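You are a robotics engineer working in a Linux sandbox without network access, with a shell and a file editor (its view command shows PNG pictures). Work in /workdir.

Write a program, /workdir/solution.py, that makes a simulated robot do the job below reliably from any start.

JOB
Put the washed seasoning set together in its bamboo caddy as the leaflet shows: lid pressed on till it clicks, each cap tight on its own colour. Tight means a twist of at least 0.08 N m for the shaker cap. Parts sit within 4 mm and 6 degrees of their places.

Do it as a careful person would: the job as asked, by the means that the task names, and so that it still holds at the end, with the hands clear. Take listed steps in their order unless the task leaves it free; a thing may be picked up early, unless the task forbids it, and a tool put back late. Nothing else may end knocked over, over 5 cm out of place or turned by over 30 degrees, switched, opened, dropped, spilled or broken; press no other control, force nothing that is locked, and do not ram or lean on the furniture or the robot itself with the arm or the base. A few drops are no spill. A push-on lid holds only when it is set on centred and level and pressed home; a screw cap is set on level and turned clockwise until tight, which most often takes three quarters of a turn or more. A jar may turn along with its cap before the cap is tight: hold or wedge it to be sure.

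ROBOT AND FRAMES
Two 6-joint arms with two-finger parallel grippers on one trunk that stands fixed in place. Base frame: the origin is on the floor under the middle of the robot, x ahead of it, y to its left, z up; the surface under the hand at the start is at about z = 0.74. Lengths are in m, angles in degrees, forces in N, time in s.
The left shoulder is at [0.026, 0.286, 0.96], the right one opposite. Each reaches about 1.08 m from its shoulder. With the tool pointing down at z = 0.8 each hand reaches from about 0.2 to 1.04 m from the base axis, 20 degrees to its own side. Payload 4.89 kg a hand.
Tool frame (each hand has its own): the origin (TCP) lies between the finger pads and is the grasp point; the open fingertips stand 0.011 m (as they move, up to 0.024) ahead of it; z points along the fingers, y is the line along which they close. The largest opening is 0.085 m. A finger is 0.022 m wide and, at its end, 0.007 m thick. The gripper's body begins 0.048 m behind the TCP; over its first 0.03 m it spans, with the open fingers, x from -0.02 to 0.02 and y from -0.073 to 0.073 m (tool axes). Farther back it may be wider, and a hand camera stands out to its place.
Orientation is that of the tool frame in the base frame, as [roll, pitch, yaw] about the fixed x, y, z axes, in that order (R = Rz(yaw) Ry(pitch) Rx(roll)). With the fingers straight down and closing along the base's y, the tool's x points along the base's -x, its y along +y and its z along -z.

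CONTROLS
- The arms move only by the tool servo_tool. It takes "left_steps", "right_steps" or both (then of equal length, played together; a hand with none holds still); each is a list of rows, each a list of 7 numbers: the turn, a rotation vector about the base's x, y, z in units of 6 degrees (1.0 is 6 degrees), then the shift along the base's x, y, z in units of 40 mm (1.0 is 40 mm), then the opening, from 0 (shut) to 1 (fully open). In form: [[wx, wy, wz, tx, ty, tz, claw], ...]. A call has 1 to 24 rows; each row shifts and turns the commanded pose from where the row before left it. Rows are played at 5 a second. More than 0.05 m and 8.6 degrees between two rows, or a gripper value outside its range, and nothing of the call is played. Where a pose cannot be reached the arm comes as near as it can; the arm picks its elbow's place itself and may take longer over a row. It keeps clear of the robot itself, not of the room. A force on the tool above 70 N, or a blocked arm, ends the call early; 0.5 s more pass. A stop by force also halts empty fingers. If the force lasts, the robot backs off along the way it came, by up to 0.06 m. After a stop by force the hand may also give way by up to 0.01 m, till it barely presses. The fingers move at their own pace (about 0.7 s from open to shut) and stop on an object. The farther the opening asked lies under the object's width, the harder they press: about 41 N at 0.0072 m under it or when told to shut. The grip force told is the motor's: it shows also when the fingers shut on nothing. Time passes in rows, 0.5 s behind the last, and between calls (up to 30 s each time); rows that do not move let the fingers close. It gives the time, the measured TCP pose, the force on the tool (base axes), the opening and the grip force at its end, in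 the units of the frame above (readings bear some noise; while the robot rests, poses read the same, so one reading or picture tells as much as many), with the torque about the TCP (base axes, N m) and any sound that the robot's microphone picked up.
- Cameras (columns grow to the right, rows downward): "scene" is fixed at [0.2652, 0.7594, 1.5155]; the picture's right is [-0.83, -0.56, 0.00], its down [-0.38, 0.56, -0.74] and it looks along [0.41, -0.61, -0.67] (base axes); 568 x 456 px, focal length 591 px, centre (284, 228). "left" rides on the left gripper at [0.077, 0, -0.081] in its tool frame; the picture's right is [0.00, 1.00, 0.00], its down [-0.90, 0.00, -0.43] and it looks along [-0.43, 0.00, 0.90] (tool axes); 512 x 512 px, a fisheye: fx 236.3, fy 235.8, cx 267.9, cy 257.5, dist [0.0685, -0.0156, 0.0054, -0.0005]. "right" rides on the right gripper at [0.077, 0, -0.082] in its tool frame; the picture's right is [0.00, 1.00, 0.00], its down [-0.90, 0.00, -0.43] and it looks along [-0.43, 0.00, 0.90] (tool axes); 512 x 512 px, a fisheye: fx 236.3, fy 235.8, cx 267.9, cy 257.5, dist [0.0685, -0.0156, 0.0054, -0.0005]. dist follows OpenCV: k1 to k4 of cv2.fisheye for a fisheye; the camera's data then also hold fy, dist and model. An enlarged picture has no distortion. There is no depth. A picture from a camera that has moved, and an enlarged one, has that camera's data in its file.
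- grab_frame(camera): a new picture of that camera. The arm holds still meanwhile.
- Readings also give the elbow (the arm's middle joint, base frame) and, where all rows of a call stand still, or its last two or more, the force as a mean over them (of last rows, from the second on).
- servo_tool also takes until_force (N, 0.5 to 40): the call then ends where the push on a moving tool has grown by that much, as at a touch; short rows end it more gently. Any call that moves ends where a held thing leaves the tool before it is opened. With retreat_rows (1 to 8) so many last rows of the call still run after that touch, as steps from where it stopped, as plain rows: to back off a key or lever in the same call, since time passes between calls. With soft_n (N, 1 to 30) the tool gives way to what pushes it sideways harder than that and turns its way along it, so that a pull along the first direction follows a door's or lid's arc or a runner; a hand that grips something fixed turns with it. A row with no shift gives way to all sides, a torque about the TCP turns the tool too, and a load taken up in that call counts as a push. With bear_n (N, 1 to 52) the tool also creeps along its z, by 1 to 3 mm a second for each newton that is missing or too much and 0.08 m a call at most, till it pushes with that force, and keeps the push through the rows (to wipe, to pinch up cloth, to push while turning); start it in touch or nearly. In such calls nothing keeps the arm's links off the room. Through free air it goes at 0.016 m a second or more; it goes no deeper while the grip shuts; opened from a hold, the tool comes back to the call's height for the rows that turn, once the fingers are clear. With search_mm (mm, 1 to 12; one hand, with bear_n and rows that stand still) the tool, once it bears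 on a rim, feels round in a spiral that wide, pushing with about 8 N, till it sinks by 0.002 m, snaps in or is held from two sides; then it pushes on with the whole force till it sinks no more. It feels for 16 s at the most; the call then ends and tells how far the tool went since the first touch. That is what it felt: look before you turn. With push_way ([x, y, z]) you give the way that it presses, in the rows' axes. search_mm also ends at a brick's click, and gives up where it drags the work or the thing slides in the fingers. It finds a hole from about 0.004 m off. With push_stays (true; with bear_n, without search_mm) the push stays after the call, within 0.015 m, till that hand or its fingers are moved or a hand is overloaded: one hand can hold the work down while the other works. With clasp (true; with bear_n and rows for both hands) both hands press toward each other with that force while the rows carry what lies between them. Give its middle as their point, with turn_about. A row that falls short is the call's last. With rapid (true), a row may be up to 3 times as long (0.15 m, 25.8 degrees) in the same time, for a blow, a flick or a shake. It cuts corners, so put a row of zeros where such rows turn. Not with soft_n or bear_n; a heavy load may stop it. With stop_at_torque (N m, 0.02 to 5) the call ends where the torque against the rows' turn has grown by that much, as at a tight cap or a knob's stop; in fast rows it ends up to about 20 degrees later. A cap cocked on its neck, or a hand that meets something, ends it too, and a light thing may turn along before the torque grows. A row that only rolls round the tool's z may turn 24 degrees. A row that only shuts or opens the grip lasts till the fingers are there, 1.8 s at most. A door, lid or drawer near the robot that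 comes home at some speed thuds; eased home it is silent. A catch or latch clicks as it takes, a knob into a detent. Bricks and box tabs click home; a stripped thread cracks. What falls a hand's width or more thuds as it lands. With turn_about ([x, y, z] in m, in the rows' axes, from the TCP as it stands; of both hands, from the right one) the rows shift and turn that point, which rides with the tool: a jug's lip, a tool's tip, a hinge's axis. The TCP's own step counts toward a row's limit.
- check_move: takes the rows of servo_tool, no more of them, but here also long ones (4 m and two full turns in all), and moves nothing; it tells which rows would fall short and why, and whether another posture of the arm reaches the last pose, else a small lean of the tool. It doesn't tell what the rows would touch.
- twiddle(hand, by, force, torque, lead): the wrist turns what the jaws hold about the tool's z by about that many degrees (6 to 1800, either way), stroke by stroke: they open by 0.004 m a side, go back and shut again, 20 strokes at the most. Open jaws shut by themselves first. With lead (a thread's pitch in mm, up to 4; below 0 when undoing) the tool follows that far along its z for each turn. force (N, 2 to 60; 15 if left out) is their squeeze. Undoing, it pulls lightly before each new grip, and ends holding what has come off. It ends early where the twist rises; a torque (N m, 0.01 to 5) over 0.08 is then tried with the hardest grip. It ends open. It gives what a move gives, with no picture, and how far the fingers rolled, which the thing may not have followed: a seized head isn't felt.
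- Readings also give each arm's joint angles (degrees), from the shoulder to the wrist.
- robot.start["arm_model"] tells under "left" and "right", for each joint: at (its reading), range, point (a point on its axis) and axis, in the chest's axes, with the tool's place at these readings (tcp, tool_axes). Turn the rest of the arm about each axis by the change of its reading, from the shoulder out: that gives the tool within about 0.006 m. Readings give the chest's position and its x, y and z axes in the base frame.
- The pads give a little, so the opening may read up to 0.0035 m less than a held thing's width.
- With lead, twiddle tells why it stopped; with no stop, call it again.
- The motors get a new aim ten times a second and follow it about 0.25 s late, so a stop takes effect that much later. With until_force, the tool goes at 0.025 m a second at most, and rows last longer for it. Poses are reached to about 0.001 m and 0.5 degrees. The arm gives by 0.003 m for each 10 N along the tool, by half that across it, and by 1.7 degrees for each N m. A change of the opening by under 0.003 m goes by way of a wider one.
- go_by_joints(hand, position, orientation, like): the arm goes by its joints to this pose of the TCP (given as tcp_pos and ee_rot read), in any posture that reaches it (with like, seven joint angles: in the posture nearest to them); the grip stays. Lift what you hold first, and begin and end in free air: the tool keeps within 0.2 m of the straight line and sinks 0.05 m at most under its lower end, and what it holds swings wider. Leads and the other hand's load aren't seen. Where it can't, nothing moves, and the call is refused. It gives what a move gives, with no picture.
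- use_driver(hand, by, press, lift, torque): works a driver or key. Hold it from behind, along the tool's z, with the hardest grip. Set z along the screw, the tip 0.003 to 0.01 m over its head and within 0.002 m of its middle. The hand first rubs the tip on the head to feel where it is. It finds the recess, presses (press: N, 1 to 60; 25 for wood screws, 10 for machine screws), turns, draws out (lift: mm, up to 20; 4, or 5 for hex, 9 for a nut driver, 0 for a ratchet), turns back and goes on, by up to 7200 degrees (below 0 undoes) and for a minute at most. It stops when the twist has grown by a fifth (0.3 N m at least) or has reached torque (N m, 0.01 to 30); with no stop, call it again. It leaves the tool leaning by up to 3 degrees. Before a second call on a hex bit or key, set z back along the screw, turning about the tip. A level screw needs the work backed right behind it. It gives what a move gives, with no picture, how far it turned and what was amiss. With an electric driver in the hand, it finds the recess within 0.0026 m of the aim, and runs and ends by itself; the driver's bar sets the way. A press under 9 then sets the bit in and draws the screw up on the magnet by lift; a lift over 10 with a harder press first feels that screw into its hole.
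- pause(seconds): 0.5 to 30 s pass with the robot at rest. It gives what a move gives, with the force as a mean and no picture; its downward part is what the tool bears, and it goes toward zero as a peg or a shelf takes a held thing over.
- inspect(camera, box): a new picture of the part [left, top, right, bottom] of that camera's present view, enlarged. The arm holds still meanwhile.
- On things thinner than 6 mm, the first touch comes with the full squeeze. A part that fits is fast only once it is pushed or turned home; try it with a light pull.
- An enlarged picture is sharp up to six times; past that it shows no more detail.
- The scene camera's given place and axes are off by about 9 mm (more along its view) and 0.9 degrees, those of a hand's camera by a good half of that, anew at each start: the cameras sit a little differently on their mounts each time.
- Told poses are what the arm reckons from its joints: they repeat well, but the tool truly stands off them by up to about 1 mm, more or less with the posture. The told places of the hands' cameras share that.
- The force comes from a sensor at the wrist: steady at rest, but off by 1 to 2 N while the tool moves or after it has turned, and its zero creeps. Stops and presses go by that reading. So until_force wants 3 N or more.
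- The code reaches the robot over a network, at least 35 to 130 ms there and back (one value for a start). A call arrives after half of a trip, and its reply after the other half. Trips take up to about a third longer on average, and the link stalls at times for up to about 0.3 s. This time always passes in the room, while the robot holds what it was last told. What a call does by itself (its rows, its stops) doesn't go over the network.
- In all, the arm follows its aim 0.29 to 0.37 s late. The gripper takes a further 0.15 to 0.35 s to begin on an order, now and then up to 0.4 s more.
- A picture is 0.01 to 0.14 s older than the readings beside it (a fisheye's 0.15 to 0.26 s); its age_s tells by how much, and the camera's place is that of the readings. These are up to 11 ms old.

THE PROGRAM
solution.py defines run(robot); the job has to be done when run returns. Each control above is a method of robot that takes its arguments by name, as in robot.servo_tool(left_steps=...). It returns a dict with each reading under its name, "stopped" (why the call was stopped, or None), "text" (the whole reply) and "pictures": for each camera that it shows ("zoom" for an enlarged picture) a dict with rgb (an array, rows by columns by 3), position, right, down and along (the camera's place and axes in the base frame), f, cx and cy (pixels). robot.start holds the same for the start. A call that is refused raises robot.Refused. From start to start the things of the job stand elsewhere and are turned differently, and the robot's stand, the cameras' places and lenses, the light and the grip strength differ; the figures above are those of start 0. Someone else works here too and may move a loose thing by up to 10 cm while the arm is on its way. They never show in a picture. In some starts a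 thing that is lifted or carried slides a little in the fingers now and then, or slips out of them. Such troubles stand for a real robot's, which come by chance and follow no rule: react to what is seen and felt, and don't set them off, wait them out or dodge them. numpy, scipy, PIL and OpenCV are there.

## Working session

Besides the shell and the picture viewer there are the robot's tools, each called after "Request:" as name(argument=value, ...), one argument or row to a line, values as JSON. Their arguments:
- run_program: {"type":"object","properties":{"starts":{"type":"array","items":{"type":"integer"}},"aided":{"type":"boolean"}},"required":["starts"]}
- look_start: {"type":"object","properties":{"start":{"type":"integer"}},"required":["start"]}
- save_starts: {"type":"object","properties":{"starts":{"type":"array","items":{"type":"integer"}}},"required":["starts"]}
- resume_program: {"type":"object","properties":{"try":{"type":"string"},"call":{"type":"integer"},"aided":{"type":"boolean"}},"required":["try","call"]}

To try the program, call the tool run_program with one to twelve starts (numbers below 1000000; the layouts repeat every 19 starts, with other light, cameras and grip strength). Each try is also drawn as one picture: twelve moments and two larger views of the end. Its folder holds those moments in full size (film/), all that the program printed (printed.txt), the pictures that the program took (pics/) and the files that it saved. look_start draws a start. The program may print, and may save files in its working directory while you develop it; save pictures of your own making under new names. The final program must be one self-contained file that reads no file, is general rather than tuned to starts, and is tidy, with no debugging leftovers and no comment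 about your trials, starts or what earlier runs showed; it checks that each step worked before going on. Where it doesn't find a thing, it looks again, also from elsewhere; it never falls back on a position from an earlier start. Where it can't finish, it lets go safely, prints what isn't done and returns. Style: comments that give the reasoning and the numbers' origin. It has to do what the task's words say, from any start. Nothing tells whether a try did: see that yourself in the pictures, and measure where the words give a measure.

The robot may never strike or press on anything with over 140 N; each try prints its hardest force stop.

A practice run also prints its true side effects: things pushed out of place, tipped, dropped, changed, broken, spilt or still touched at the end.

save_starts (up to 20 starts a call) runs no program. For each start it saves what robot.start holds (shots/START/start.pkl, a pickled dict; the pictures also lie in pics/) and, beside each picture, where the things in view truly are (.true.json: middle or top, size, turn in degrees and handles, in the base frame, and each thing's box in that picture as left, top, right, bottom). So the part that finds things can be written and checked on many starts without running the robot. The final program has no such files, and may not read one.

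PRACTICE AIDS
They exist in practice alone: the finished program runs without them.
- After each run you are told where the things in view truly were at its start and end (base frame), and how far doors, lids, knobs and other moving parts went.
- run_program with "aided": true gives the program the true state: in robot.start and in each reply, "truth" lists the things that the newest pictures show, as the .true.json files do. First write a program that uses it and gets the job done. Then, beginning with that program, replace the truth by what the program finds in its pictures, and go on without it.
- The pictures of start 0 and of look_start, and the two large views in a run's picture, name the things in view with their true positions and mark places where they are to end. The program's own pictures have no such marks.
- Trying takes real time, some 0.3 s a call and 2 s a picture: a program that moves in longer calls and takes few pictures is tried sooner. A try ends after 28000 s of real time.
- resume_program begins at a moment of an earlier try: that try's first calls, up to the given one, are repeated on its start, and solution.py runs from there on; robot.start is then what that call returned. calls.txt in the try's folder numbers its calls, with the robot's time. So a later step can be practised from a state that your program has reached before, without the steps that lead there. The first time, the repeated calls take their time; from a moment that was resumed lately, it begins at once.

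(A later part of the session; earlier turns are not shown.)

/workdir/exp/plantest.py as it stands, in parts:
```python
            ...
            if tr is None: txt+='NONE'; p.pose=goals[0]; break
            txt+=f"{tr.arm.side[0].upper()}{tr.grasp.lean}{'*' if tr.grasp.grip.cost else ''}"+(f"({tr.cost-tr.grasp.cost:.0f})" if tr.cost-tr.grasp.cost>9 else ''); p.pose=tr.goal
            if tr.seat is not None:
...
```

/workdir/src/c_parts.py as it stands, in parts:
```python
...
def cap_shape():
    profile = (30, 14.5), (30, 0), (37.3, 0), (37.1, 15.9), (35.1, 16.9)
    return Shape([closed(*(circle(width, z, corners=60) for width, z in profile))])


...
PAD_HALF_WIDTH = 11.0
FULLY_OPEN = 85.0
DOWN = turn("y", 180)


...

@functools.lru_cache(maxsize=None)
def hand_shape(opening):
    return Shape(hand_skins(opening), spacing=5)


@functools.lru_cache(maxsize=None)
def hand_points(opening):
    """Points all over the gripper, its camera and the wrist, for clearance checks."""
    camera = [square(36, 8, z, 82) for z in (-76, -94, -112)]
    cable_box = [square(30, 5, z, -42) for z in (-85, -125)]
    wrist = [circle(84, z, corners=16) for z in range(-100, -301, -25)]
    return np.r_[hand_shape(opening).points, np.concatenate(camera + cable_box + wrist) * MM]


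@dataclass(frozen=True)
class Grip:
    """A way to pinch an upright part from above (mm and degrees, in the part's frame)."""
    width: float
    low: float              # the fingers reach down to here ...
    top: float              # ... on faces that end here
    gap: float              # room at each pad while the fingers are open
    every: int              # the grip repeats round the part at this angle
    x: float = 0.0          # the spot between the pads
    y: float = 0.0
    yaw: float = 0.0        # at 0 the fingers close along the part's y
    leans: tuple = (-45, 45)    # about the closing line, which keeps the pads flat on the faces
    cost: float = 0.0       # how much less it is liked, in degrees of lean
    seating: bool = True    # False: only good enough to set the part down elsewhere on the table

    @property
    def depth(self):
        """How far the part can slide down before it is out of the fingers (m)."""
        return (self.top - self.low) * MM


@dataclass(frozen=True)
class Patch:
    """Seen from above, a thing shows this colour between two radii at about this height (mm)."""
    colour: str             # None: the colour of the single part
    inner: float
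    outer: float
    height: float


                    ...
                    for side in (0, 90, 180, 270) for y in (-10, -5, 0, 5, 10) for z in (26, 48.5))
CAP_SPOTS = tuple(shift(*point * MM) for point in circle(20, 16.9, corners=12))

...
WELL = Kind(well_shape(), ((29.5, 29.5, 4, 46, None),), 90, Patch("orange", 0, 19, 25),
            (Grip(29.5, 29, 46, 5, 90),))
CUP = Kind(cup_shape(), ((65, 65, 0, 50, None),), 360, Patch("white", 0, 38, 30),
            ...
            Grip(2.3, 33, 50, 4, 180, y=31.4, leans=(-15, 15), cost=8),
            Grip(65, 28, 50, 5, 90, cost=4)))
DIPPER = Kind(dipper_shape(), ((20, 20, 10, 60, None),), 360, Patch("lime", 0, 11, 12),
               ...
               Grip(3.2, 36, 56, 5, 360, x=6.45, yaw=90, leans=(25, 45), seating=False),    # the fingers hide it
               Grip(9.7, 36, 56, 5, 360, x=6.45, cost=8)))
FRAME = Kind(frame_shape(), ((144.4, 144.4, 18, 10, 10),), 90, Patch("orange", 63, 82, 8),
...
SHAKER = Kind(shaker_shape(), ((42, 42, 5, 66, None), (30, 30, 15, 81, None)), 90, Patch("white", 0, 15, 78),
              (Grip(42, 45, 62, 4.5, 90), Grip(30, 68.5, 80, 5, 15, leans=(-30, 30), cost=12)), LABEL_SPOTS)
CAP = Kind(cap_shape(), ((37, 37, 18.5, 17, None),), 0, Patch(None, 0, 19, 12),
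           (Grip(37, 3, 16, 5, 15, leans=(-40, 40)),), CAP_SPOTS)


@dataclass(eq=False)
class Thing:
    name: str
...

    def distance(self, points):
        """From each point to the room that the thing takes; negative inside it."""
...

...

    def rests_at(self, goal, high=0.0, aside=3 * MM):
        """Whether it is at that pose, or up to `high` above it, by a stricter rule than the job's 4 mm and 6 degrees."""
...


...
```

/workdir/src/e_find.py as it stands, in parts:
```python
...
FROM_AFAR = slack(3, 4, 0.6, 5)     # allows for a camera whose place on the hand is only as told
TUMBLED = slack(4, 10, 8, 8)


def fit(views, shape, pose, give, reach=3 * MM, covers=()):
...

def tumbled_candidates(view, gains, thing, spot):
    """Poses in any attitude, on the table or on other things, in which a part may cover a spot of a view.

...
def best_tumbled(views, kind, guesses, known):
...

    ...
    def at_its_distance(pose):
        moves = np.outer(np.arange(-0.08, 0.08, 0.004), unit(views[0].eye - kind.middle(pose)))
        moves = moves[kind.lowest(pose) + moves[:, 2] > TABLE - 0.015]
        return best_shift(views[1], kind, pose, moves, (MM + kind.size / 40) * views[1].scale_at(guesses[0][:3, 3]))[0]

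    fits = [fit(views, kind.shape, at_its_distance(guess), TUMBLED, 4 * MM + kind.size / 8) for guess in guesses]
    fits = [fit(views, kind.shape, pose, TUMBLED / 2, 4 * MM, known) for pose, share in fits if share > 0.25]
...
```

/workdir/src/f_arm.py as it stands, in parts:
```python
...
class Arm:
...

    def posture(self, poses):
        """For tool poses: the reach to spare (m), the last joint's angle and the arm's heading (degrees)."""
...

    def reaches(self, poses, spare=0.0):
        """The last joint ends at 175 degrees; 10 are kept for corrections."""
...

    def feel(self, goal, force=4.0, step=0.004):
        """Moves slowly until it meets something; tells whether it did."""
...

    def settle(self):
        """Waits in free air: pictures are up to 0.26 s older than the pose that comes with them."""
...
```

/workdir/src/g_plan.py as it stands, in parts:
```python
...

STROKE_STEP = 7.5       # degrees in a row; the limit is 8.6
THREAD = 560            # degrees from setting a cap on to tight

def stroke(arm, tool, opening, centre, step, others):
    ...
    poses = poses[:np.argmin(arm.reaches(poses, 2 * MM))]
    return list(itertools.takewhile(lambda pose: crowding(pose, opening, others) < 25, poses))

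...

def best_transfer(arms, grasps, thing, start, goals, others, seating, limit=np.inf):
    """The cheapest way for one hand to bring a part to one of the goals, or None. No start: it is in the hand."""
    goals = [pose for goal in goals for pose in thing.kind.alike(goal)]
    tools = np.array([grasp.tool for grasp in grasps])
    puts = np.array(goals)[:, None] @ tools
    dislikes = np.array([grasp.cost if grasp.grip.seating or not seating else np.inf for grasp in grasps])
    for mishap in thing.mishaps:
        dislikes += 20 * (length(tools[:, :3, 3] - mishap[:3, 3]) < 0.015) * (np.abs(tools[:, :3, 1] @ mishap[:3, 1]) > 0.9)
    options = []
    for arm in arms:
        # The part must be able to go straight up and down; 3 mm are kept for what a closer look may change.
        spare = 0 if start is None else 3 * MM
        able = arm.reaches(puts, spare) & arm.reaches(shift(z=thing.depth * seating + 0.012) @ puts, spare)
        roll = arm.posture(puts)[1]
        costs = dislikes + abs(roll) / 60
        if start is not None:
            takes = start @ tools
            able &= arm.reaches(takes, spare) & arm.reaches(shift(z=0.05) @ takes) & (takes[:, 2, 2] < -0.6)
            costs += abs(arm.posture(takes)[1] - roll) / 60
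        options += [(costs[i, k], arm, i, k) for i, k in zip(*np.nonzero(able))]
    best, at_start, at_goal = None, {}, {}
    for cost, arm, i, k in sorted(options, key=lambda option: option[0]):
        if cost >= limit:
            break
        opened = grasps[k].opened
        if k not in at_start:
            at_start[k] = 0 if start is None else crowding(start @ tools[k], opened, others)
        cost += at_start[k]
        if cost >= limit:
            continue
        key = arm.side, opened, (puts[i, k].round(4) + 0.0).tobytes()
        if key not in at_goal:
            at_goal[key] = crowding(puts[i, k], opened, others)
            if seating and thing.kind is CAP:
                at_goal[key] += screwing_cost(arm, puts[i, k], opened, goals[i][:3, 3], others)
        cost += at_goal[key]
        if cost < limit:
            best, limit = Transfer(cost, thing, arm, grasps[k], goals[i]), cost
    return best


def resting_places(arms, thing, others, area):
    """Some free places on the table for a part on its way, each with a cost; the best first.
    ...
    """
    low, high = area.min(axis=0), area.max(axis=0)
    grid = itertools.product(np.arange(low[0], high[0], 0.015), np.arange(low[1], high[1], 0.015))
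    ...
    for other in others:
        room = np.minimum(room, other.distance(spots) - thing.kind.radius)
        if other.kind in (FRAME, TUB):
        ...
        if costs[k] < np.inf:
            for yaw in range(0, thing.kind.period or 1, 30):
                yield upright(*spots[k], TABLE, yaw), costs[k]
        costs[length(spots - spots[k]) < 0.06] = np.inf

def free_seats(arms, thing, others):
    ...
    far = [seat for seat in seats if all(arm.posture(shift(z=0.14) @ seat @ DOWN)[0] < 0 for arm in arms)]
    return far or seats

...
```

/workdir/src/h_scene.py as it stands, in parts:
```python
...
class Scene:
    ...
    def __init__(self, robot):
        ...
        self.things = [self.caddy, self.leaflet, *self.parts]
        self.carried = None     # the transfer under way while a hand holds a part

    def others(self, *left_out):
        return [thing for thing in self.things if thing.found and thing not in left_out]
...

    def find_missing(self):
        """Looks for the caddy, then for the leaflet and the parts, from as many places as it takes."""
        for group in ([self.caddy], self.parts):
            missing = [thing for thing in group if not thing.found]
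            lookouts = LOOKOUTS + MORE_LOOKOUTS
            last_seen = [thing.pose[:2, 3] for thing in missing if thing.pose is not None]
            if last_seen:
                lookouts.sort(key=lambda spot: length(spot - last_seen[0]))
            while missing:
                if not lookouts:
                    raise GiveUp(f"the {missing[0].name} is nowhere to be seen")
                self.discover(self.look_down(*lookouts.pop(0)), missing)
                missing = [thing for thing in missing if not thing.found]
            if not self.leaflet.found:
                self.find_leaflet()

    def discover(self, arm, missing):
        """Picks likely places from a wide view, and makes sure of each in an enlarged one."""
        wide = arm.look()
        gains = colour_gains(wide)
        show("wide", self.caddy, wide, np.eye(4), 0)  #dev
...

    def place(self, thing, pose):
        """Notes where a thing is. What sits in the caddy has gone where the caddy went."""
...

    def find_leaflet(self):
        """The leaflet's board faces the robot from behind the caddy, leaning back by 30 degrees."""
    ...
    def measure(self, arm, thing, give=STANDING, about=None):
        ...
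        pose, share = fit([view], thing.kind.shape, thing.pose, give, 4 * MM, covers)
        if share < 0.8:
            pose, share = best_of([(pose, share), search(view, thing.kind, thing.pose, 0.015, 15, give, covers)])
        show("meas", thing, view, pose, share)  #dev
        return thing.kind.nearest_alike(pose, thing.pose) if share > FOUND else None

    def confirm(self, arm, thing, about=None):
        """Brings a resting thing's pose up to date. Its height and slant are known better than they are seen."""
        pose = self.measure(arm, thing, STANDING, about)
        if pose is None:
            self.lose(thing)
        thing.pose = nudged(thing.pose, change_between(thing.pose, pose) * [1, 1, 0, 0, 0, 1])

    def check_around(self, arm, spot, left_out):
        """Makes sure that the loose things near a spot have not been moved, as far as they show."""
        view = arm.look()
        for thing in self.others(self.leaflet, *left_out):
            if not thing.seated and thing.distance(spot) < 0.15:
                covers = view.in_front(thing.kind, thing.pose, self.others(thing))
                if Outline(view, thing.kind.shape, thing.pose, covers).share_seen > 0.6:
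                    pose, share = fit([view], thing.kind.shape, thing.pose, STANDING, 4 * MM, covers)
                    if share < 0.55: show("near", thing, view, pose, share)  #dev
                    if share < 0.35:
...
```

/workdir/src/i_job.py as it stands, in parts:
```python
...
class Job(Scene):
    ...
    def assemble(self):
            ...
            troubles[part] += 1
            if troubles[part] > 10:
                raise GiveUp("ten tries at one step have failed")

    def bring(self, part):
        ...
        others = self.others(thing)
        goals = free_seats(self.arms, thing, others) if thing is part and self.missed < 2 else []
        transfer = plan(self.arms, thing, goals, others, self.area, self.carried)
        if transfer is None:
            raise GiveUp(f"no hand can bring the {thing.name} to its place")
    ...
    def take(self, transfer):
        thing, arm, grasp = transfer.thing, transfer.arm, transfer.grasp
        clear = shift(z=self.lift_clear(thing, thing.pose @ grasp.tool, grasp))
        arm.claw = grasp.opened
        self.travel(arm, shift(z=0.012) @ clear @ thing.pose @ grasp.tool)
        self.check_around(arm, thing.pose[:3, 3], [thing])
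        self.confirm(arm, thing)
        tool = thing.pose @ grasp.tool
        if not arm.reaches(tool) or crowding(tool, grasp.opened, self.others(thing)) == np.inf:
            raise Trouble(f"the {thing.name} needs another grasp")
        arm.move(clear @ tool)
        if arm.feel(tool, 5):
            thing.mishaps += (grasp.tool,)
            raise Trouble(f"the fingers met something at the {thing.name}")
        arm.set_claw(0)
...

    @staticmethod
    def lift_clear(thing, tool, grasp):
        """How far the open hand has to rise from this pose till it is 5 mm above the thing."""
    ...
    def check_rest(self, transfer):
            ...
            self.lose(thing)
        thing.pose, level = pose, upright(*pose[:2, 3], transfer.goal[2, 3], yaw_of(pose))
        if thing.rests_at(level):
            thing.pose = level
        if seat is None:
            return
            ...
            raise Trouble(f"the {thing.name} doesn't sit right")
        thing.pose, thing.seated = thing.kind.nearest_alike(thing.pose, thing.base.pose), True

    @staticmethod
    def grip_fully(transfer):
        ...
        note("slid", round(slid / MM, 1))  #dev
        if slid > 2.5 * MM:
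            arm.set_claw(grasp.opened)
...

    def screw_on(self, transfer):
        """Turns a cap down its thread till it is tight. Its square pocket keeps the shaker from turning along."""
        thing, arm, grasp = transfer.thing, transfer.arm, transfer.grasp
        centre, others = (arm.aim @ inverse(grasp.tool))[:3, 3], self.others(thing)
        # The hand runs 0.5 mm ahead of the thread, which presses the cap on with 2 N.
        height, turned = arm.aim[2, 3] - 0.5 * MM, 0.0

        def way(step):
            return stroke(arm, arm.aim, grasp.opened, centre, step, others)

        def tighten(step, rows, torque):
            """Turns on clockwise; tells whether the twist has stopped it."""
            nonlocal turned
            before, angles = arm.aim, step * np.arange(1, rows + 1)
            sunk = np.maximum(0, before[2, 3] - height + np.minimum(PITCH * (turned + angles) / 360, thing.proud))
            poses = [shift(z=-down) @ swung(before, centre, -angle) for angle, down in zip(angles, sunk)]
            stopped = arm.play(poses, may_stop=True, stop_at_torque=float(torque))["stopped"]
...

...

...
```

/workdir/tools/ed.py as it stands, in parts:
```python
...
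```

```bash
cd /workdir && export OMP_NUM_THREADS=1 OPENBLAS_NUM_THREADS=1 && (python3 exp/plantest.py 1 8 15 17 18 0 > /tmp/plan_before.txt &) ; sleep 8; python3 - <<'EOF'
import sys,re; sys.path.insert(0,'tools')
from ed import *
sub('c_parts','(30, 14.5), (30, 0)','(30.7, 13), (30.7, 0)')
sub('c_parts','''        return (self.top - self.low) * MM
''','''        return (self.top - self.low) * MM

    @property
    def righting(self):
        return self.leans[1] > 90


def righting_grip(width, low, top, every):
    """A pinch from outside that also works on a part that lies on its side or on its head."""
    return Grip(width, low, top, 5, every, leans=(-150, 150), seating=False)
''')
sub('c_parts','(Grip(29.5, 29, 46, 5, 90),))','(Grip(29.5, 29, 46, 5, 90), righting_grip(29.5, 18, 46, 90)))')
sub('c_parts','Grip(65, 28, 50, 5, 90, cost=4)))','Grip(65, 28, 50, 5, 90, cost=4), righting_grip(65, 20, 50, 90)))')
sub('c_parts','Grip(9.7, 36, 56, 5, 360, x=6.45, cost=8)))','Grip(9.7, 36, 56, 5, 360, x=6.45, cost=8), righting_grip(20, 1.5, 14, 5)))')
sub('c_parts','''leans=(-30, 30), cost=12)), LABEL_SPOTS)''','''leans=(-30, 30), cost=12),
               righting_grip(42, 32, 62, 90)), LABEL_SPOTS)''')
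sub('c_parts','(Grip(37, 3, 16, 5, 15, leans=(-40, 40)),), CAP_SPOTS)','(Grip(37, 4, 16, 5, 15, leans=(-40, 40)), righting_grip(37, 2, 16, 15)), CAP_SPOTS)')
sub('c_parts','''CAP_SPOTS = tuple(shift(*point * MM) for point in circle(20, 16.9, corners=12))''',
'''CAP_SPOTS = tuple(turn("z", side) @ shift(x * MM, 0, z * MM) @ turn("y", slant)
                  for side in range(0, 360, 30) for x, z, slant in ((10, 16.9, 0), (18.6, 8, 90), (17, 0, 180)))''')
sub('c_parts','''    def distance(self, points):''','''    @property
    def level(self):
        """Whether it is known to stand level, so that its height and slant need not be seen."""
        return self.seated or tilt_of(self.pose) < 0.01

    def distance(self, points):''')

between('f_arm','    def posture(self, poses):','    def reaches','''    def wrist(self, poses):
        """For tool poses: the wrist's three bends, from the hand to the forearm, and the arm's heading."""
        last = poses[..., :3, 3] - self.tool_length * poses[..., :3, 2]
        out = last - self.base
        heading = np.arctan2(out[..., 1], out[..., 0]) - np.arcsin(self.sidestep / length(out[..., :2]))
        hinge = np.stack([-np.sin(heading), np.cos(heading), 0 * heading], axis=-1)
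        middle = last - self.wrist_link * unit(np.cross(poses[..., :3, 2], hinge))
        return last, middle, middle - self.sidestep * hinge, heading

    def posture(self, poses):
        """For tool poses: the reach to spare (m), the last joint's angle and the arm's heading (degrees)."""
        last, middle, first, heading = self.wrist(poses)
        roll = np.arctan2(*(np.sum(poses[..., :3, axis] * (middle - last), axis=-1) for axis in (1, 0)))
        return self.span - length(first - self.base), np.degrees(roll), np.degrees(heading)

    def links(self, pose):
        """Points along the middle of the wrist and the forearm, which a leaning hand brings low."""
        *bends, first, _ = self.wrist(pose)
        elbow = (first + self.base + UP * np.sqrt(max(0.0, self.span ** 2 - length(first - self.base) ** 2))) / 2
        return np.concatenate([np.linspace(*ends, 8) for ends in itertools.pairwise([*bends, first, elbow])])

''')
between('f_arm','    def feel(self, goal','    def settle','''    def feel(self, *goals, force=4.0):
        """Moves slowly by way of the goals until it meets something; tells whether it did."""
        poses = [pose for leg in itertools.pairwise([self.aim, *goals]) for pose in self.line(*leg, 4 * MM, ease=False)]
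        return bool(self.play(poses, may_stop=True, until_force=force)["stopped"])

''')

between('g_plan','''    @property
    def cost(self):''','@dataclass(eq=False)\nclass Transfer','\n')
between('g_plan','@functools.lru_cache(maxsize=None)\ndef grasps_of','STROKE_STEP =','''@functools.lru_cache(maxsize=None)
def grasps_of(kind, righting):
    grasps = []
    for grip in (grip for grip in kind.grips if grip.righting == righting):
        sides = (0, 180) if grip.x or grip.y or grip.every == 360 else (0,)
        leans = range(grip.leans[0], grip.leans[1] + 1, 5)
        for around, side, lean in itertools.product(range(0, 360, grip.every), sides, leans):
            slant = np.radians(abs(lean))
            tip = grip.low + PAD_HALF_WIDTH * np.sin(slant)
            if righting:
                # The tips reach past the part's middle as far as the table and the fingers' links allow.
                past = min(0.4 * grip.width - PAD_HALF_WIDTH * abs(np.cos(slant)), 36 - grip.width / 2)
            else:
                past = (grip.top - tip) / 2 * np.tan(slant)
            spot = turn("z", around) @ upright(grip.x * MM, grip.y * MM, tip * MM, grip.yaw + side)
            tips = spot @ shift(-np.sign(lean) * past * MM) @ turn("y", lean) @ DOWN
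            grasps.append(Grasp(grip, lean, tips @ shift(z=-fingertip(grip.width) * MM)))
    return grasps


def lean_cost(tools):
    """Leaning lengthens the reach but uses less of the pads. One way it also lowers the camera.

    Beyond 57 degrees the wrist would be on the table.
    """
    lean, slope = np.degrees([np.arccos(np.clip(-tools[..., 2, 2], -1, 1)), np.abs(tools[..., 2, 1])])
    return np.where(lean < 57, lean * np.where(tools[..., 2, 0] < -0.01, 1.3, 1.0) + slope, np.inf)


def clearance(points, things, radius=0.0):
    """The least distance from balls round the points to the things, up to 30 mm."""
    least = 0.03 + radius
    for thing in things:
        near = points[length(points - thing.kind.middle(thing.pose)) < thing.kind.size + least]
        if len(near):
            least = min(least, thing.distance(near).min())
    return least - radius


def crowding(arm, tool, opening, things):
    """A cost for the hand at this pose: none with 8 mm of room all round, endless under 1 mm."""
    points, links = carry(tool, hand_points(opening)), arm.links(tool)
    bulk = points[hand_points(opening)[:, 2] < -0.02]
    room = min(clearance(points, things), bulk[:, 2].min() - TABLE,
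               clearance(links, things, LINK_RADIUS), links[:, 2].min() - LINK_RADIUS - TABLE) / MM
    return np.inf if room < 1 or points[:, 2].min() < TABLE + MM else 0.7 * max(0.0, 8 - room) ** 2


''')
sub('c_parts','FULLY_OPEN = 85.0\n','FULLY_OPEN = 85.0\nLINK_RADIUS = 0.06       # m, with the housings of the wrist\'s joints\n')
sub('g_plan','THREAD = 560            # degrees from setting a cap on to tight','THREAD = 540            # degrees from setting a cap on to the end of its thread')
sub('g_plan','crowding(pose, opening, others) < 25','crowding(arm, pose, opening, others) < 25')
between('g_plan','def best_transfer(','def resting_places','''def best_transfer(arms, grasps, thing, start, goals, others, seating, limit=np.inf):
    """The cheapest way for one hand to bring a part to one of the goals, or None. No start: it is in the hand."""
    grasps = [grasp for grasp in grasps if grasp.grip.seating or not seating]
    if start is not None:
        # A part that is turned over about the line of closing needs that line about level.
        grasps = [grasp for grasp in grasps if (start @ grasp.tool)[2, 2] < -0.5
                  and (not grasp.grip.righting or abs((start @ grasp.tool)[2, 1]) < 0.4)]
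    if not grasps or not goals:
        return None
    tools = np.array([grasp.tool for grasp in grasps])
    puts = np.array(goals)[:, None] @ tools
    takes = puts if start is None else start @ tools
    dislikes = np.maximum(lean_cost(puts), lean_cost(takes)) + [grasp.grip.cost for grasp in grasps]
    for mishap in thing.mishaps:
        dislikes += 20 * (length(tools[:, :3, 3] - mishap[:3, 3]) < 0.015) * (np.abs(tools[:, :3, 1] @ mishap[:3, 1]) > 0.9)
    options = []
    for arm in arms:
        # The part must be able to go straight up and down; 3 mm are kept for what a closer look may change.
        spare = 0 if start is None else 3 * MM
        able = arm.reaches(puts, spare) & arm.reaches(shift(z=thing.depth * seating + 0.012) @ puts, spare)
        if start is not None:
            able &= arm.reaches(takes, spare) & arm.reaches(shift(z=0.05) @ takes)
        roll = arm.posture(puts)[1]
        costs = dislikes + (abs(roll) + abs(arm.posture(takes)[1] - roll)) / 60
        options += [(costs[i, k], arm, i, k) for i, k in zip(*np.nonzero(able & (costs < limit)))]
    best, at_start, at_goal = None, {}, {}
    for cost, arm, i, k in sorted(options, key=lambda option: option[0]):
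        if cost >= limit:
            break
        opened = grasps[k].opened
        if (arm, k) not in at_start:
            at_start[arm, k] = 0 if start is None else crowding(arm, takes[k], opened, others)
        cost += at_start[arm, k]
        if cost >= limit:
            continue
        key = arm, opened, (puts[i, k].round(4) + 0.0).tobytes()
        if key not in at_goal:
            at_goal[key] = crowding(arm, puts[i, k], opened, others)
            if seating and thing.kind is CAP:
                at_goal[key] += screwing_cost(arm, puts[i, k], opened, goals[i][:3, 3], others)
        cost += at_goal[key]
        if cost < limit:
            best, limit = Transfer(cost, thing, arm, grasps[k], goals[i]), cost
    return best


''')
between('g_plan','def resting_places','    low, high = area','''def resting_places(arms, thing, others, area, lying=False):
    """Some free places on the table for a part on its way, each as poses with a cost; the best first.

    `area` is a polygon that is known to be table. A place should leave 40 mm for the fingers
    and lie where both hands reach it upright.
    """
    kind, attitude, radius = thing.kind, np.eye(4), thing.kind.radius
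    if lying:
        grip, radius = kind.grips[-1], kind.size
        underside = grip.every * round(np.degrees(np.arctan2(-thing.pose[2, 1], -thing.pose[2, 0])) / grip.every)
        attitude = shift(z=grip.width / 2 * MM) @ turn("y", 90) @ upright(0, 0, -kind.height / 2, -underside)
''')
sub('g_plan','other.distance(spots) - thing.kind.radius','other.distance(spots) - radius')
between('g_plan','            for yaw in range(0, thing.kind.period or 1, 30):','        costs[length(spots - spots[k])','''            yield [upright(*spots[k], TABLE, yaw) @ attitude for yaw in range(0, 360, 30)], costs[k]
''')
between('g_plan','    return far or seats',None,'''    return [pose for seat in far or seats for pose in thing.kind.alike(seat)]


def plan(arms, thing, seats, others, area, begun=None):
    """The next transfer for a part: to one of its seats, or first to a place from where that goes better.

    A part that has fallen over is stood up on the table instead, or first laid down so that this
    can be done. If the part is in a hand already, `begun` is the transfer that it was taken for.
    """
    if begun:
        fallen = begun.grasp.grip.righting
        first_leg = functools.partial(best_transfer, [begun.arm], [begun.grasp], thing, None)
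    else:
        fallen = bool(thing.kind.grips[-1].righting and tilt_of(thing.pose) > 50)
        first_leg = functools.partial(best_transfer, arms, grasps_of(thing.kind, fallen), thing, thing.pose)
    goals = [pose for poses, _ in resting_places(arms, thing, others, area) for pose in poses] if fallen else seats
    best, limit = first_leg(goals, others, not fallen), np.inf
    if best:
        best.seat = None if fallen else inverse(thing.base.pose) @ best.goal
        # Setting a part down on the way is worth it only if it saves 25 degrees of lean or the like.
        limit = 0 if begun or best.arrived else best.cost - 25
    for poses, dislike in resting_places(arms, thing, others, area, fallen) if limit > 0 else ():
        # Poses in which it looks the same are one start for the second leg.
        unlike = 12 if fallen else max(1, thing.kind.period // 30)
        for k in range(unlike):
            first = dislike < limit and first_leg(poses[k::unlike], others, False, limit - dislike)
            if not first:
                continue
            cost = dislike + first.cost
            if goals:
                grasps = grasps_of(thing.kind, fallen)
                second = best_transfer(arms, grasps, thing, first.goal, goals, others, not fallen, limit - cost)
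                cost += second.cost if second else np.inf
            if cost < limit:
                best, limit = first, cost
    return best


''')
EOF
sed -i 's/(f"({tr.cost-tr.grasp.cost:.0f})" if tr.cost-tr.grasp.cost>9/(f"({tr.cost-abs(tr.grasp.lean):.0f})" if tr.cost-abs(tr.grasp.lean)>20/' exp/plantest.py; python3 tools/names.py; python3 exp/plantest.py 1 8 15 17 18 0; cat /tmp/plan_before.txt
```

```text
undefined set() unused set()
unused defs ['__getattr__']
1 tu:L0 we:L0 cu:R-10* cu:R35>L0 cu:L-5 cu:R0>L0 di:L0 fr:L0 li:L0 sh:R0 sh:R0 sh:R-10 ca:R0 ca:R0 ca:L-10(27) 11s
8 tu:L0 we:L0 cu:R15>L-5 cu:L10* cu:R10 cu:R0>L0 di:L0 fr:L0 li:L0 sh:R0 sh:R-5 sh:R20 ca:R0 ca:R-5 ca:R-25(30) 9s
15 tu:L0 we:L0 cu:R0>L0* cu:L0 cu:L0 cu:R-15 di:R-40>L0 fr:L0 li:L0 sh:R0 sh:R10 sh:R-20* ca:R0 ca:L-10(20) ca:L-30(33) 13s
17 tu:L0 we:L0 cu:R0 cu:R0 cu:L0 cu:R0 di:L-5*>L0 fr:L0 li:L0 sh:R0 sh:R0 sh:R0 ca:R0 ca:L0 ca:R0 15s
18 tu:L0 we:L0 cu:R-5 cu:R-20(22) cu:R20>L0 cu:R0>L0 di:L0 fr:L0 li:L0 sh:L0 sh:R0 sh:R10 ca:R0 ca:R0 ca:L-10(27) 14s
[0.06 0.42 0.96] -0.13396743999999997 0.09997518 0.24210072 0.8110372537002655
[ 0.06 -0.42  0.96] 0.13382830999999998 0.09992364000000001 0.24204575 0.8110195260250985
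0 tu:L0 we:L0 cu:L0 cu:R0 cu:L0 cu:R0 di:L0 fr:L0 li:L0 sh:R0 sh:R0 sh:R0 ca:L0 ca:R0 ca:R0 13s
1 tu:L0 we:L0 cu:R-10* cu:R35>L0 cu:L-5 cu:R0>L0 di:L0(11) fr:L0 li:L0 sh:R0 sh:R0 sh:R-10 ca:L0 ca:R0 ca:L-10(25) 13s
8 tu:L0 we:L0 cu:R15>L-5 cu:L10* cu:R10 cu:R0>L0 di:L0(13) fr:L0 li:L0 sh:R0 sh:R-5 sh:R20 ca:R0 ca:R-5(15) ca:R-25(24) 10s
15 tu:L0 we:L0 cu:R0>L0* cu:L0 cu:L0 cu:R-15 di:R-40>L0(12) fr:L0 li:L0 sh:R0 sh:R10 sh:R-20* ca:R0 ca:L-10(19) ca:L-30(25) 14s
17 tu:L0 we:L0 cu:R0 cu:R0 cu:L0 cu:R0 di:L-5*>L0(13) fr:L0 li:L0 sh:R0 sh:R0 sh:R0 ca:R0 ca:L0 ca:R0 16s
18 tu:L0 we:L0 cu:R-5 cu:R-20(16) cu:R20>L0 cu:R0>L0 di:L0(13) fr:L0 li:L0 sh:L0 sh:R0 sh:R10 ca:R0 ca:R0 ca:L-10(25) 14s
[0.06 0.42 0.96] -0.13396743999999997 0.09997518 0.24210072 0.8110372537002655
[ 0.06 -0.42  0.96] 0.13382830999999998 0.09992364000000001 0.24204575 0.8110195260250985
0 tu:L0 we:L0 cu:L0 cu:R0 cu:L0 cu:R0 di:L0(13) fr:L0 li:L0 sh:R0 sh:R0 sh:R0 ca:L0 ca:L0 ca:R0 15s
```

```bash
cd /workdir && export OMP_NUM_THREADS=1 OPENBLAS_NUM_THREADS=1 && python3 - <<'EOF'
import sys,re; sys.path.insert(0,'tools')
from ed import *
sub('e_find','def tumbled_candidates(','''def likely_spots(view, gains, thing, known):
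    """Where a wide view shows a lost part's colours: near its last place first, and on known things last."""
    def doubt(spot):
        sight = np.linspace(view.eye, spot + 0.03 * unit(spot - view.eye), 80)
        return length(spot[:2] - thing.pose[:2, 3]) + 0.15 * any(other.distance(sight).min() < 5 * MM for other in known)

    patch = thing.kind.patch
    patch = replace(patch, inner=0, outer=patch.outer - patch.inner, height=40)
    spots = [spot for colour in (thing.colour, patch.colour) if colour for spot in colour_spots(view, gains, patch, colour)]
    kept = []
    for spot in sorted(spots, key=doubt):
        if all(length(spot - other) > 0.7 * thing.kind.size for other in kept):
            kept.append(spot)
    return kept[:5]


def tumbled_candidates(''')
sub('e_find','TUMBLED = slack(4, 10, 8, 8)\n','TUMBLED = slack(4, 10, 8, 8)\nASKEW = slack(3, 2, 2, 4)           # once a fallen part has been seen from two places\n')
sub('e_find','''    fits = [fit(views, kind.shape, at_its_distance(guess)''','''    known = [other for other in known if other.distance(guesses[0][:3, 3]) < 0.25]
    fits = [fit(views, kind.shape, at_its_distance(guess)''')
sub('e_find','''        moves = moves[kind.lowest(pose) + moves[:, 2] > TABLE - 0.015]
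''','''        moves = moves[moves[:, 2] >= min(TABLE - 0.015 - kind.lowest(pose), moves[-1, 2])]
''')

between('h_scene','    def find_missing','    def discover','''    def find_missing(self):
        """Looks for the caddy, then for the leaflet and the parts, from as many places as it takes."""
        for group in ([self.caddy], self.parts):
            lookouts = LOOKOUTS + MORE_LOOKOUTS
            while missing := [thing for thing in group if not thing.found and (thing.pose is None or thing is self.caddy)]:
                if not lookouts:
                    raise GiveUp(f"the {missing[0].name} is nowhere to be seen")
                self.discover(self.look_down(*lookouts.pop(0)), missing)
            if not self.leaflet.found:
                self.find_leaflet()
        for part in self.parts:
            # The nearest places first; when a part is lost again, others take their turn.
            lookouts = sorted(LOOKOUTS + MORE_LOOKOUTS, key=lambda spot: length(spot - part.pose[:2, 3]) + 0.1 * self.looks[part, spot])
            while not part.found:
                if not lookouts:
                    raise GiveUp(f"the {part.name} is nowhere to be seen")
                self.looks[part, lookouts[0]] += 1
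                self.recover(self.look_down(*lookouts.pop(0)), part)

''')
sub('h_scene','''while a hand holds a part
''','''while a hand holds a part
        self.looks = collections.Counter()      # how often a lost part has been sought from a lookout
''')
between('h_scene','    def place(self','    def find_leaflet','''    def recover(self, arm, thing):
        """Looks for a lost part from two places. It may have fallen, so it may lie in any attitude and on anything."""
        kind, known, wide = thing.kind, self.others(), arm.look()
        gains = colour_gains(wide)
        show("wide", self.caddy, wide, np.eye(4), 0)  #dev
        spots = likely_spots(wide, gains, thing, known)
        margin = (2 * kind.size + 0.01) * np.r_[np.eye(3), -np.eye(3)]
        firsts = [arm.look(spot + margin) for spot in spots]
        if spots:
            self.travel(arm, shift(-0.13 if wide.eye[0] > 0.7 else 0.13) @ arm.aim)
        for spot, first in zip(spots, firsts):
            views = [first, arm.look(spot + margin)]
            pose, share = best_tumbled(views, kind, tumbled_candidates(first, gains, thing, spot), known)
            for view in views: show("seek", thing, view, shift(*spot) if pose is None else pose, share)  #dev
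            # The real thing shows 0.7 of its edges or more, a wrong pose 0.6 at most.
            if share < 0.65 or kind.paint and thing.colour not in (colour_of(view, gains, kind, pose, known) for view in views):
                continue
            fits = [(pose, share - 0.07)]
            for height in (TABLE, thing.home[2, 3], thing.home[2, 3] + thing.proud):
                level = upright(*kind.middle(pose)[:2], height, yaw_of(pose))
                if kind.gap(pose, level) < 8 * MM:
                    level, share = fit(views, kind.shape, level, STANDING, covers=known)
                    fits.append((upright(*level[:2, 3], height, yaw_of(level)), share))
            self.place(thing, best_of(fits)[0])
            note("RECOVERED", thing.name, kind.middle(thing.pose).round(3), round(tilt_of(thing.pose), 1))  #dev
            return

    def assembly(self):
        return [self.caddy, *(part for part in self.parts if part.seated)]

    def place(self, thing, pose):
        """Notes where a thing is. The caddy and what sits in it go together."""
        gap = thing.kind.lowest(pose) - TABLE
        if gap < 3 * MM:
            pose = shift(z=-gap) @ pose
        if thing in self.assembly() and thing.pose is not None:
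            # A part can turn a little in its seat, so only the caddy tells how they all have turned.
            change = pose @ inverse(thing.pose) if thing is self.caddy else shift(*(pose - thing.pose)[:3, 3])
            for each in self.assembly():
                each.pose, each.found = change @ each.pose, True
        thing.pose, thing.found = pose, True

    def lose(self, thing):
        """Marks a thing that isn't where it was, so that it is looked for."""
        for each in self.assembly() if thing is self.caddy else [thing]:
            each.found = False
        thing.seated = False
        raise Trouble(f"the {thing.name} is not where it was")

''')
between('h_scene','''        if share < 0.8:
            pose, share = best_of''','    def check_around','''        if share < 0.8:
            farther = search(view, thing.kind, thing.pose, 0.015, 15, give, covers)
            pose, share = farther if farther[1] > share + 0.1 else (pose, share)
        show("meas", thing, view, pose, share)  #dev
        return thing.kind.nearest_alike(pose, thing.pose) if share > FOUND else None

    def confirm(self, arm, thing, about=None):
        """Brings a resting thing's pose up to date."""
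        def astray():
            return pose is None or (thing.seated and not thing.rests_at(pose, aside=4 * MM))

        pose = self.measure(arm, thing, STANDING if thing.level else ASKEW, about)
        if astray() and thing.seated:
            # Either the caddy has been moved with all that is in it, or the part has left its seat.
            self.confirm(arm, self.caddy)
            pose = self.measure(arm, thing, STANDING, about)
        if astray():
            self.lose(thing)
        self.place(thing, nudged(thing.pose, change_between(thing.pose, pose) * [1, 1, 0, 0, 0, 1]) if thing.level else pose)

''')

sub('i_job','''            if troubles[part] > 10:
                raise GiveUp("ten tries at one step have failed")''','''            if troubles[part] > 15:
                raise GiveUp("15 tries have not finished one step")''')
sub('i_job','''        goals = free_seats(self.arms, thing, others) if thing is part and self.missed < 2 else []
        transfer = plan(self.arms, thing, goals, others, self.area, self.carried)
''','''        seats = free_seats(self.arms, thing, others) if thing is part and self.missed < 2 else []
        if not self.carried and not thing.proud and any(thing.rests_at(thing.base.pose @ seat) for seat in thing.seats):
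            return thing.mark_seated()      # it has fallen into place
        transfer = plan(self.arms, thing, seats, others, self.area, self.carried)
''')
sub('i_job','''        thing.pose, thing.seated = thing.kind.nearest_alike(thing.pose, thing.base.pose), True
''','''        thing.mark_seated()
''')
sub('c_parts','''    def rests_at(self''','''    def mark_seated(self):
        """Its frame is turned like its base's, so that the seats on it lie as in the leaflet."""
        self.pose, self.seated = self.kind.nearest_alike(self.pose, self.base.pose), True

    def rests_at(self''')
between('i_job','''        clear = shift(z=self.lift_clear(thing, thing.pose @ grasp.tool, grasp))''','''            thing.mishaps += (grasp.tool,)
            raise Trouble(f"the fingers met''','''        arm.claw = grasp.opened
        self.travel(arm, shift(z=0.012) @ self.way_in(thing, grasp)[0])
        self.check_around(arm, thing.pose[:3, 3], [thing])
        self.confirm(arm, thing)
        above, near, tool = self.way_in(thing, grasp)
        if not arm.reaches(tool) or crowding(arm, tool, grasp.opened, self.others(thing)) == np.inf:
            raise Trouble(f"the {thing.name} needs another grasp")
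        arm.move(above)
        if arm.feel(near, tool, force=5):
''')
sub('i_job','''    @staticmethod
    def lift_clear(''','''    def way_in(self, thing, grasp):
        """The open hand's poses above a part, near it and on it. The last stretch runs along the faces to be pinched."""
        tool = thing.pose @ grasp.tool
        near = shift(*grasp.grip.depth * unit(UP - tool[2, 1] * tool[:3, 1])) @ tool
        return shift(z=max(0.0, self.lift_clear(thing, near, grasp))) @ near, near, tool

    @staticmethod
    def lift_clear(''')
sub('i_job','''        thing.pose, level = pose, upright(*pose[:2, 3], transfer.goal[2, 3], yaw_of(pose))
        if thing.rests_at(level):
            thing.pose = level
''','''        level = upright(*pose[:2, 3], transfer.goal[2, 3], yaw_of(pose))
        self.place(thing, level if replace(thing, pose=pose).rests_at(level) else pose)
''')
sub('i_job','if slid > 2.5 * MM:','if abs(slid) > 2 * MM:')
between('i_job','    def screw_on','    def back_off','''    def screw_on(self, transfer):
        """Turns a cap down its thread till it is tight. Its square pocket keeps the shaker from turning along."""
        thing, arm, grasp = transfer.thing, transfer.arm, transfer.grasp
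        first, others, turned = arm.aim, self.others(thing), 0.0
        centre = (first @ inverse(grasp.tool))[:3, 3]

        def way(step):
            return stroke(arm, arm.aim, grasp.opened, centre, step, others)

        def sunk(angle):
            return min(PITCH * angle / 360, thing.proud)

        def grip_anew():
            arm.set_claw(grasp.opened)
            arm.play([arm.aim, *way(STROKE_STEP)])
            # With each new grip the hand creeps down by a millimetre or two, till its tips would catch on the glass.
            arm.aim = arm.pose
            note("  open", ((arm.pose - first)[:3, 3] / MM).round(1), round(sunk(turned) / MM, 1))  #dev
            arm.move(shift(z=-sunk(turned)) @ swung(first, centre, yaw_of(arm.aim @ inverse(first))))
            arm.set_claw(0)
            note("regrip", ((arm.pose - first)[:3, 3] / MM).round(1), arm.force, arm.twist)  #dev
            if not arm.grips(grasp.grip.width) or len(way(-STROKE_STEP)) < 3:
                raise Trouble(f"the {thing.name} can't be turned on with this grip")

        def tighten(step, rows):
            """Turns on clockwise; tells whether the twist has stopped it."""
            nonlocal turned
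            before, angles = arm.aim, step * np.arange(1, int(rows) + 1)
            # At first the hand runs 0.5 mm ahead of the thread, which presses the cap on with 2 N.
            depth = sunk(turned) if turned else -0.5 * MM
            poses = [shift(z=depth - sunk(turned + angle)) @ swung(before, centre, -angle) for angle in angles]
            stopped = arm.play(poses, may_stop=True, stop_at_torque=TIGHT)["stopped"]
            turned -= np.degrees(change_between(before, arm.aim)[5])
            note("screw", round(turned), ((arm.pose - first)[:3, 3] / MM).round(1), arm.force, arm.twist, round(arm.opening, 1), bool(stopped))  #dev
            if stopped and "torque" not in stopped:
                raise Trouble(stopped)
            return bool(stopped)

        # The sensor drifts as the wrist turns, so one stop proves little. At the thread's end the
        # twist has to come twice in a row, short of it four times, and each time with a new grip.
        stops = 0
        while stops < (2 if turned > THREAD - 5 else 4):
            if turned > 2 * THREAD:
                raise Trouble(f"the {thing.name} does not get tight")
            if (stops and turned < THREAD - 5) or len(way(-STROKE_STEP)) < 3:
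                grip_anew()
            # A stop takes 0.3 s to act, so the last 40 degrees go slowly. Short calls keep the drift small.
            room = STROKE_STEP * len(way(-STROKE_STEP))
            quick = 0 if stops else min(room, THREAD - 40 - turned, 90) // STROKE_STEP
            held = tighten(STROKE_STEP, quick) if quick > 0 else tighten(2.5, min(room, 60) // 2.5)
            stops = stops + 1 if held else 0
        # The shaker has turned by 4 degrees into its pocket's walls; this sets it straight again.
        arm.play([swung(arm.aim, centre, angle) for angle in (2, 4)])

''')
sub('i_job','''            arm, before = self.look_down(*self.caddy.pose[:2, 3] + [0, aside]), self.caddy.pose
            self.confirm(arm, self.caddy)
            for part in self.parts:
                part.pose = self.caddy.pose @ inverse(before) @ part.pose
''','''            arm = self.look_down(*self.caddy.pose[:2, 3] + [0, aside])
            self.confirm(arm, self.caddy)
''')
EOF
python3 tools/names.py; grep -hE "meas (green|red|yellow) shaker" runs/014_*/log.txt | awk '{print $7}' | sort | head -20 | tr '\n' ' '
cat > exp/dropplan.py <<'EOF'
exec(open('/workdir/tools/lib.py').read())
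from multiprocessing import Pool
S=pickle.load(open('/tmp/drops.pkl','rb')); d=pickle.load(open('shots/0/start.pkl','rb')); robot=types.SimpleNamespace(start=d)
def one(x):
    k,n,tl,G,p,sh,o=x[:7]
    if not o: return ''
    arms=[Arm(robot,h,dict(d)) for h in HANDS]
    r=S[k][3]; T=world(r); th=T[r['index']]
    gap=th.kind.lowest(p)-TABLE
    th.pose=shift(z=-gap)@p if gap<0.003 else p
    area=cv2.convexHull(np.float32([t['centre'][:2] for t in truth(int(S[k][0])) if 'leaflet' not in t['name']]))[:,0]
    others=[t for t in T if t.found]
    if not th.base.seated and th.base is not T[0]:
        others=[t for t in others if t is not th.base]; th.base.pose=th.base.home
    txt='';t0=time.time()
    for j in range(6):
        tr=plan(arms,th,free_seats(arms,th,others),others,area)
        if tr is None: txt+='NONE'; break
        txt+=f"{tr.arm.side[0].upper()}{tr.grasp.lean}({tr.cost:.0f})"; th.pose=tr.goal
        if tr.seat is not None: break
    return f"{k} {n.split()[-1]} {tl}: {txt} {time.time()-t0:.0f}s"
R=pickle.load(open('/tmp/tumble.pkl','rb'))
if sys.argv[1:]: R=[x for x in R if str(x[0]) in sys.argv[1:]]
print(*sorted(filter(None,Pool(2).map(one,[x for x in R if x[2]>0 or x[4][2,3]>0.745],1)),key=lambda s:s.split()[1]),sep=' | ')
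EOF
(python3 exp/tumble.py; python3 exp/dropplan.py) > /tmp/t.txt 2>&1 &
```

```text
undefined set() unused set()
unused defs ['__getattr__']
0.31 0.36 0.42 0.43 0.45 0.48 0.50 0.58 0.58 0.59 0.60 0.61 0.78 0.79 0.80 0.80 0.80 0.80 0.80 0.80 
```

```bash
cd /workdir && python3 - <<'EOF'
import sys,re; sys.path.insert(0,'tools')
from ed import *
sub('i_job','if part.kind in (LID, SHAKER, CAP)}','if part.kind in (LID, CAP)}')
sub('i_job','A last look at the parts that show from outside.','A last look at the parts on top.')
EOF
cat > exp/dropper.py <<'EOF'


_run0, _fly0 = _run, Scene.fly


class _Dropper:
    def __init__(self, robot):
        self._robot, self.start, self.Refused = robot, robot.start, robot.Refused

    def __getattr__(self, name):
        def call(**kw):
            if name == "servo_tool" and _STATE.get("drop"):
                key = next(k for k in kw if k.endswith("_steps"))
                rows = kw[key]
                row, opening = _STATE["drop"]
                if row > len(rows):
                    _STATE["drop"] = row - len(rows), opening
                else:
                    _STATE["drop"] = None
                    rows = (rows + [[0] * 7] * 3)[:row + 3]
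                    kw[key] = rows[:row][-21:] + [r[:6] + [opening / 85] for r in rows[row:]] if row <= 21 else rows[:21] + [r[:6] + [opening / 85] for r in rows[21:24]]
                    r = dict(self._robot.servo_tool(**kw))
                    r["stopped"], r[key.replace("steps", "opening")] = "DROPPED", 0.0
                    return r
            return getattr(self._robot, name)(**kw)
        return call


def _fly(self, arm, goal):
    load = self.load_of(arm)
    if load and self.parts.index(load) in _STATE["victims"]:
        _STATE["victims"].remove(self.parts.index(load))
        n = 6 + int(apart(arm.aim, goal) / 0.04) + 2
        _STATE["drop"] = int(_STATE["rng"].integers(2, n)), min(85, self.carried.grasp.opened + 4)
    try:
        _fly0(self, arm, goal)
    finally:
        _STATE["drop"] = None


def _run(robot):
    rng = _STATE["rng"] = np.random.default_rng(int(robot.start["pictures"]["left"]["rgb"].sum()))
    w = np.array([2, 2.5, 1, 1, 1, 1, 2.5, 2.5, 2.5, 1.5, 1.5, 1.5, 1.5, 1.5, 1.5])
    _STATE["victims"] = set(rng.choice(15, 4, replace=False, p=w / w.sum()).tolist())
    note("victims", _STATE["victims"])
    Scene.fly = _fly
    _run0(_Dropper(robot))
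EOF
sed -i "s/elif b.startswith('mount')/elif b.startswith('RECOVERED'): out.append('REC '+b[10:])\n        elif b.startswith('mount')/" tools/sum.py
sleep 560; cat /tmp/t.txt
```

```text
(no output)
```

```bash
sleep 330; cat /tmp/t.txt
```

```text
tub t14 0.85
well t14 0.99 0.99
cup t42 0.98 0.90 0.91 0.80 0.83 0.93 0.97 0.86 0.74 0.95 0.95
dipper$ t43 0.91 0.77 0.88 0.81 0.90
frame t17 0.90 0.92 0.95 0.90 0.96 0.89 0.98 0.96 0.95
lid t14 0.87 [X38(32>129) 0.38 rNone [0, 6, 1] b0.09] 0.97 0.97 0.96 0.89
shaker t15 0.85 0.87 0.84 0.86 0.78 0.84 0.77 0.83 0.87 0.86 0.81 0.75 0.83 0.90 0.87 0.72 0.87 0.82 0.88 0.92
cap t5 0.98 0.85 0.97 0.93 0.68 0.89 0.74 0.86 0.85 0.94 0.97 0.95 0.92 0.59 0.69 0.89 0.73 0.96 [X136(0>8) 0.81 r0 [-1, 1, 3] b0.12] 0.98 0.94 0.97 0.62
75 77
8 cap 153: R145(68)R-40(53)L0(6) 16s | 18 cap 180: NONE 7s | 40 cap 152: NONE 15s | 42 cap 180: R140(52)R50(52)L0(6) 12s | 54 cap 89: NONE 26s | 56 cap 146: NONE 22s | 60 cap 90: NONE 12s | 74 cap 180: NONE 2s | 80 cap 180: NONE 3s | 84 cap 180: NONE 1s | 116 cap 149: NONE 19s | 124 cap 148: NONE 16s | 148 cap 18: R-10(38) 3s | 152 cap 20: R5(45) 9s | 156 cap 180: L140(51)L50(52)L0(6) 10s | 2 cup 90: NONE 0s | 6 cup 74: NONE 3s | 28 cup 97: R55(60)L-10(18) 1s | 30 cup 21: NONE 0s | 68 cup 61: NONE 0s | 106 cup 90: R55(56)R0(2) 1s | 112 cup 23: L-10(15) 0s | 122 cup 90: L90(2)L50(53)L0(1) 3s | 126 cup 90: NONE 0s | 154 cup 90: R90(2)L50(52)L0(2) 2s | 22 dipper 91: L-40(53)L0(1) 8s | 32 dipper 0: L0(21) 0s | 50 dipper 81: L50(63)L0(11) 14s | 72 dipper 93: R-40(55)L0(13) 11s | 108 dipper 127: R120(33)R50(52)L0(14) 27s | 14 frame 8: R5(9) 0s | 26 frame 49: L-20(30) 0s | 44 frame 33: R-20(37) 0s | 62 frame 4: L0(10) 0s | 76 frame 38: L20(29) 0s | 82 frame 0: L10(18) 0s | 98 frame 39: L20(28) 0s | 128 frame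 39: R-15(29) 0s | 146 frame 30: R-15(47) 0s | 10 lid 50: L30(33) 0s | 114 lid 5: L0(7) 0s | 150 lid 15: L-5(11) 0s | 4 shaker 90: NONE 3s | 12 shaker 90: NONE 3s | 20 shaker 90: NONE 0s | 36 shaker 90: R-35(61)R0(1) 2s | 46 shaker 90: NONE 7s | 48 shaker 90: R-40(54)R0(0) 2s | 52 shaker 90: L-40(56)L0(1) 2s | 64 shaker 90: R95(7)R50(52)L0(1) 3s | 70 shaker 90: R-90(2)L-40(52)L0(0) 2s | 78 shaker 90: NONE 5s | 86 shaker 90: R50(85)R0(1) 2s | 90 shaker 0: R0(1) 0s | 92 shaker 90: NONE 3s | 100 shaker 90: R145(76)L-40(52)L0(1) 8s | 102 shaker 66: NONE 0s | 118 shaker 90: R-50(71)L0(0) 1s | 120 shaker 75: L-35(47)L0(0) 1s | 130 shaker 90: R50(60)L-5(7) 2s | 134 shaker 90: R-90(2)R-40(52)R0(0) 3s | 16 tub 0: L0(1) 0s | 0 well 90: NONE 6s | 142 well 90: R50(51)L0(0) 1s
```

```bash
cd /workdir && export OMP_NUM_THREADS=1 OPENBLAS_NUM_THREADS=1 && python3 - <<'EOF'
s=open('exp/dropplan.py').read()
s=s.replace("if tr is None: txt+='NONE'; break","""if tr is None:
            txt+='NONE'+str(th.kind.middle(th.pose).round(2).tolist())+'ax'+str(th.pose[:3,2].round(1).tolist())
            if plan(arms,th,[],[],area) is None and best_transfer(arms,grasps_of(th.kind,tilt_of(th.pose)>50),th,th.pose,[th.pose],[],False) is None: txt+='reach'
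            for o_ in others:
                if o_.distance(th.pose[:3,3])<0.12 and best_transfer(arms,grasps_of(th.kind,tilt_of(th.pose)>50),th,th.pose,[th.pose],[q for q in others if q is not o_],False): txt+='-'+o_.name
            break""")
open('exp/dropplan.py','w').write(s)
EOF
python3 exp/dropplan.py 4 12 20 46 78 92 102 2 6 30 68 126 0 18 54 60 74 | tr '|' '\n'
```

```text
18 cap 180: NONE[0.79, -0.19, 0.75]ax[-0.0, 0.0, -1.0]-corner cup-corner cup-corner cup-yellow cap 9s 
 54 cap 89: NONE[0.67, 0.09, 0.76]ax[0.8, -0.5, -0.0]-caddy 26s 
 60 cap 90: NONE[0.85, 0.09, 0.79]ax[1.0, -0.2, -0.0] 15s 
 74 cap 180: NONE[0.8, -0.04, 0.75]ax[0.0, -0.0, -1.0]-caddy-tub-corner cup-yellow cap 3s 
 2 cup 90: NONE[0.62, -0.18, 0.78]ax[-1.0, -0.0, 0.0]reach 0s 
 6 cup 74: NONE[0.81, -0.04, 0.79]ax[-0.9, -0.2, 0.3]-tub 3s 
 30 cup 21: NONE[1.02, 0.05, 0.78]ax[0.4, 0.0, 0.9]reach 0s 
 68 cup 61: NONE[0.82, 0.11, 0.83]ax[0.3, 0.8, 0.5]reach 0s 
 126 cup 90: NONE[0.85, -0.02, 0.78]ax[-1.0, 0.1, -0.0]reach 0s 
 4 shaker 90: NONE[0.85, -0.33, 0.76]ax[0.9, -0.5, -0.0]-green shaker-yellow shaker 4s 
 12 shaker 90: NONE[0.88, -0.22, 0.76]ax[0.4, 0.9, -0.0]-corner cup 4s 
 20 shaker 90: NONE[1.05, -0.16, 0.76]ax[0.6, -0.8, -0.0]reach 0s 
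 46 shaker 90: NONE[0.74, -0.01, 0.78]ax[-1.0, 0.1, -0.0] 7s 
 78 shaker 90: NONE[0.73, 0.04, 0.79]ax[-0.9, 0.4, -0.0] 6s 
 92 shaker 90: NONE[0.92, -0.1, 0.76]ax[1.0, -0.1, -0.0]-caddy 4s 
 102 shaker 66: NONE[0.8, -0.02, 0.79]ax[0.8, 0.4, 0.4]reach 0s 
 0 well 90: NONE[0.75, -0.01, 0.77]ax[-1.0, -0.3, -0.0] 7s
```

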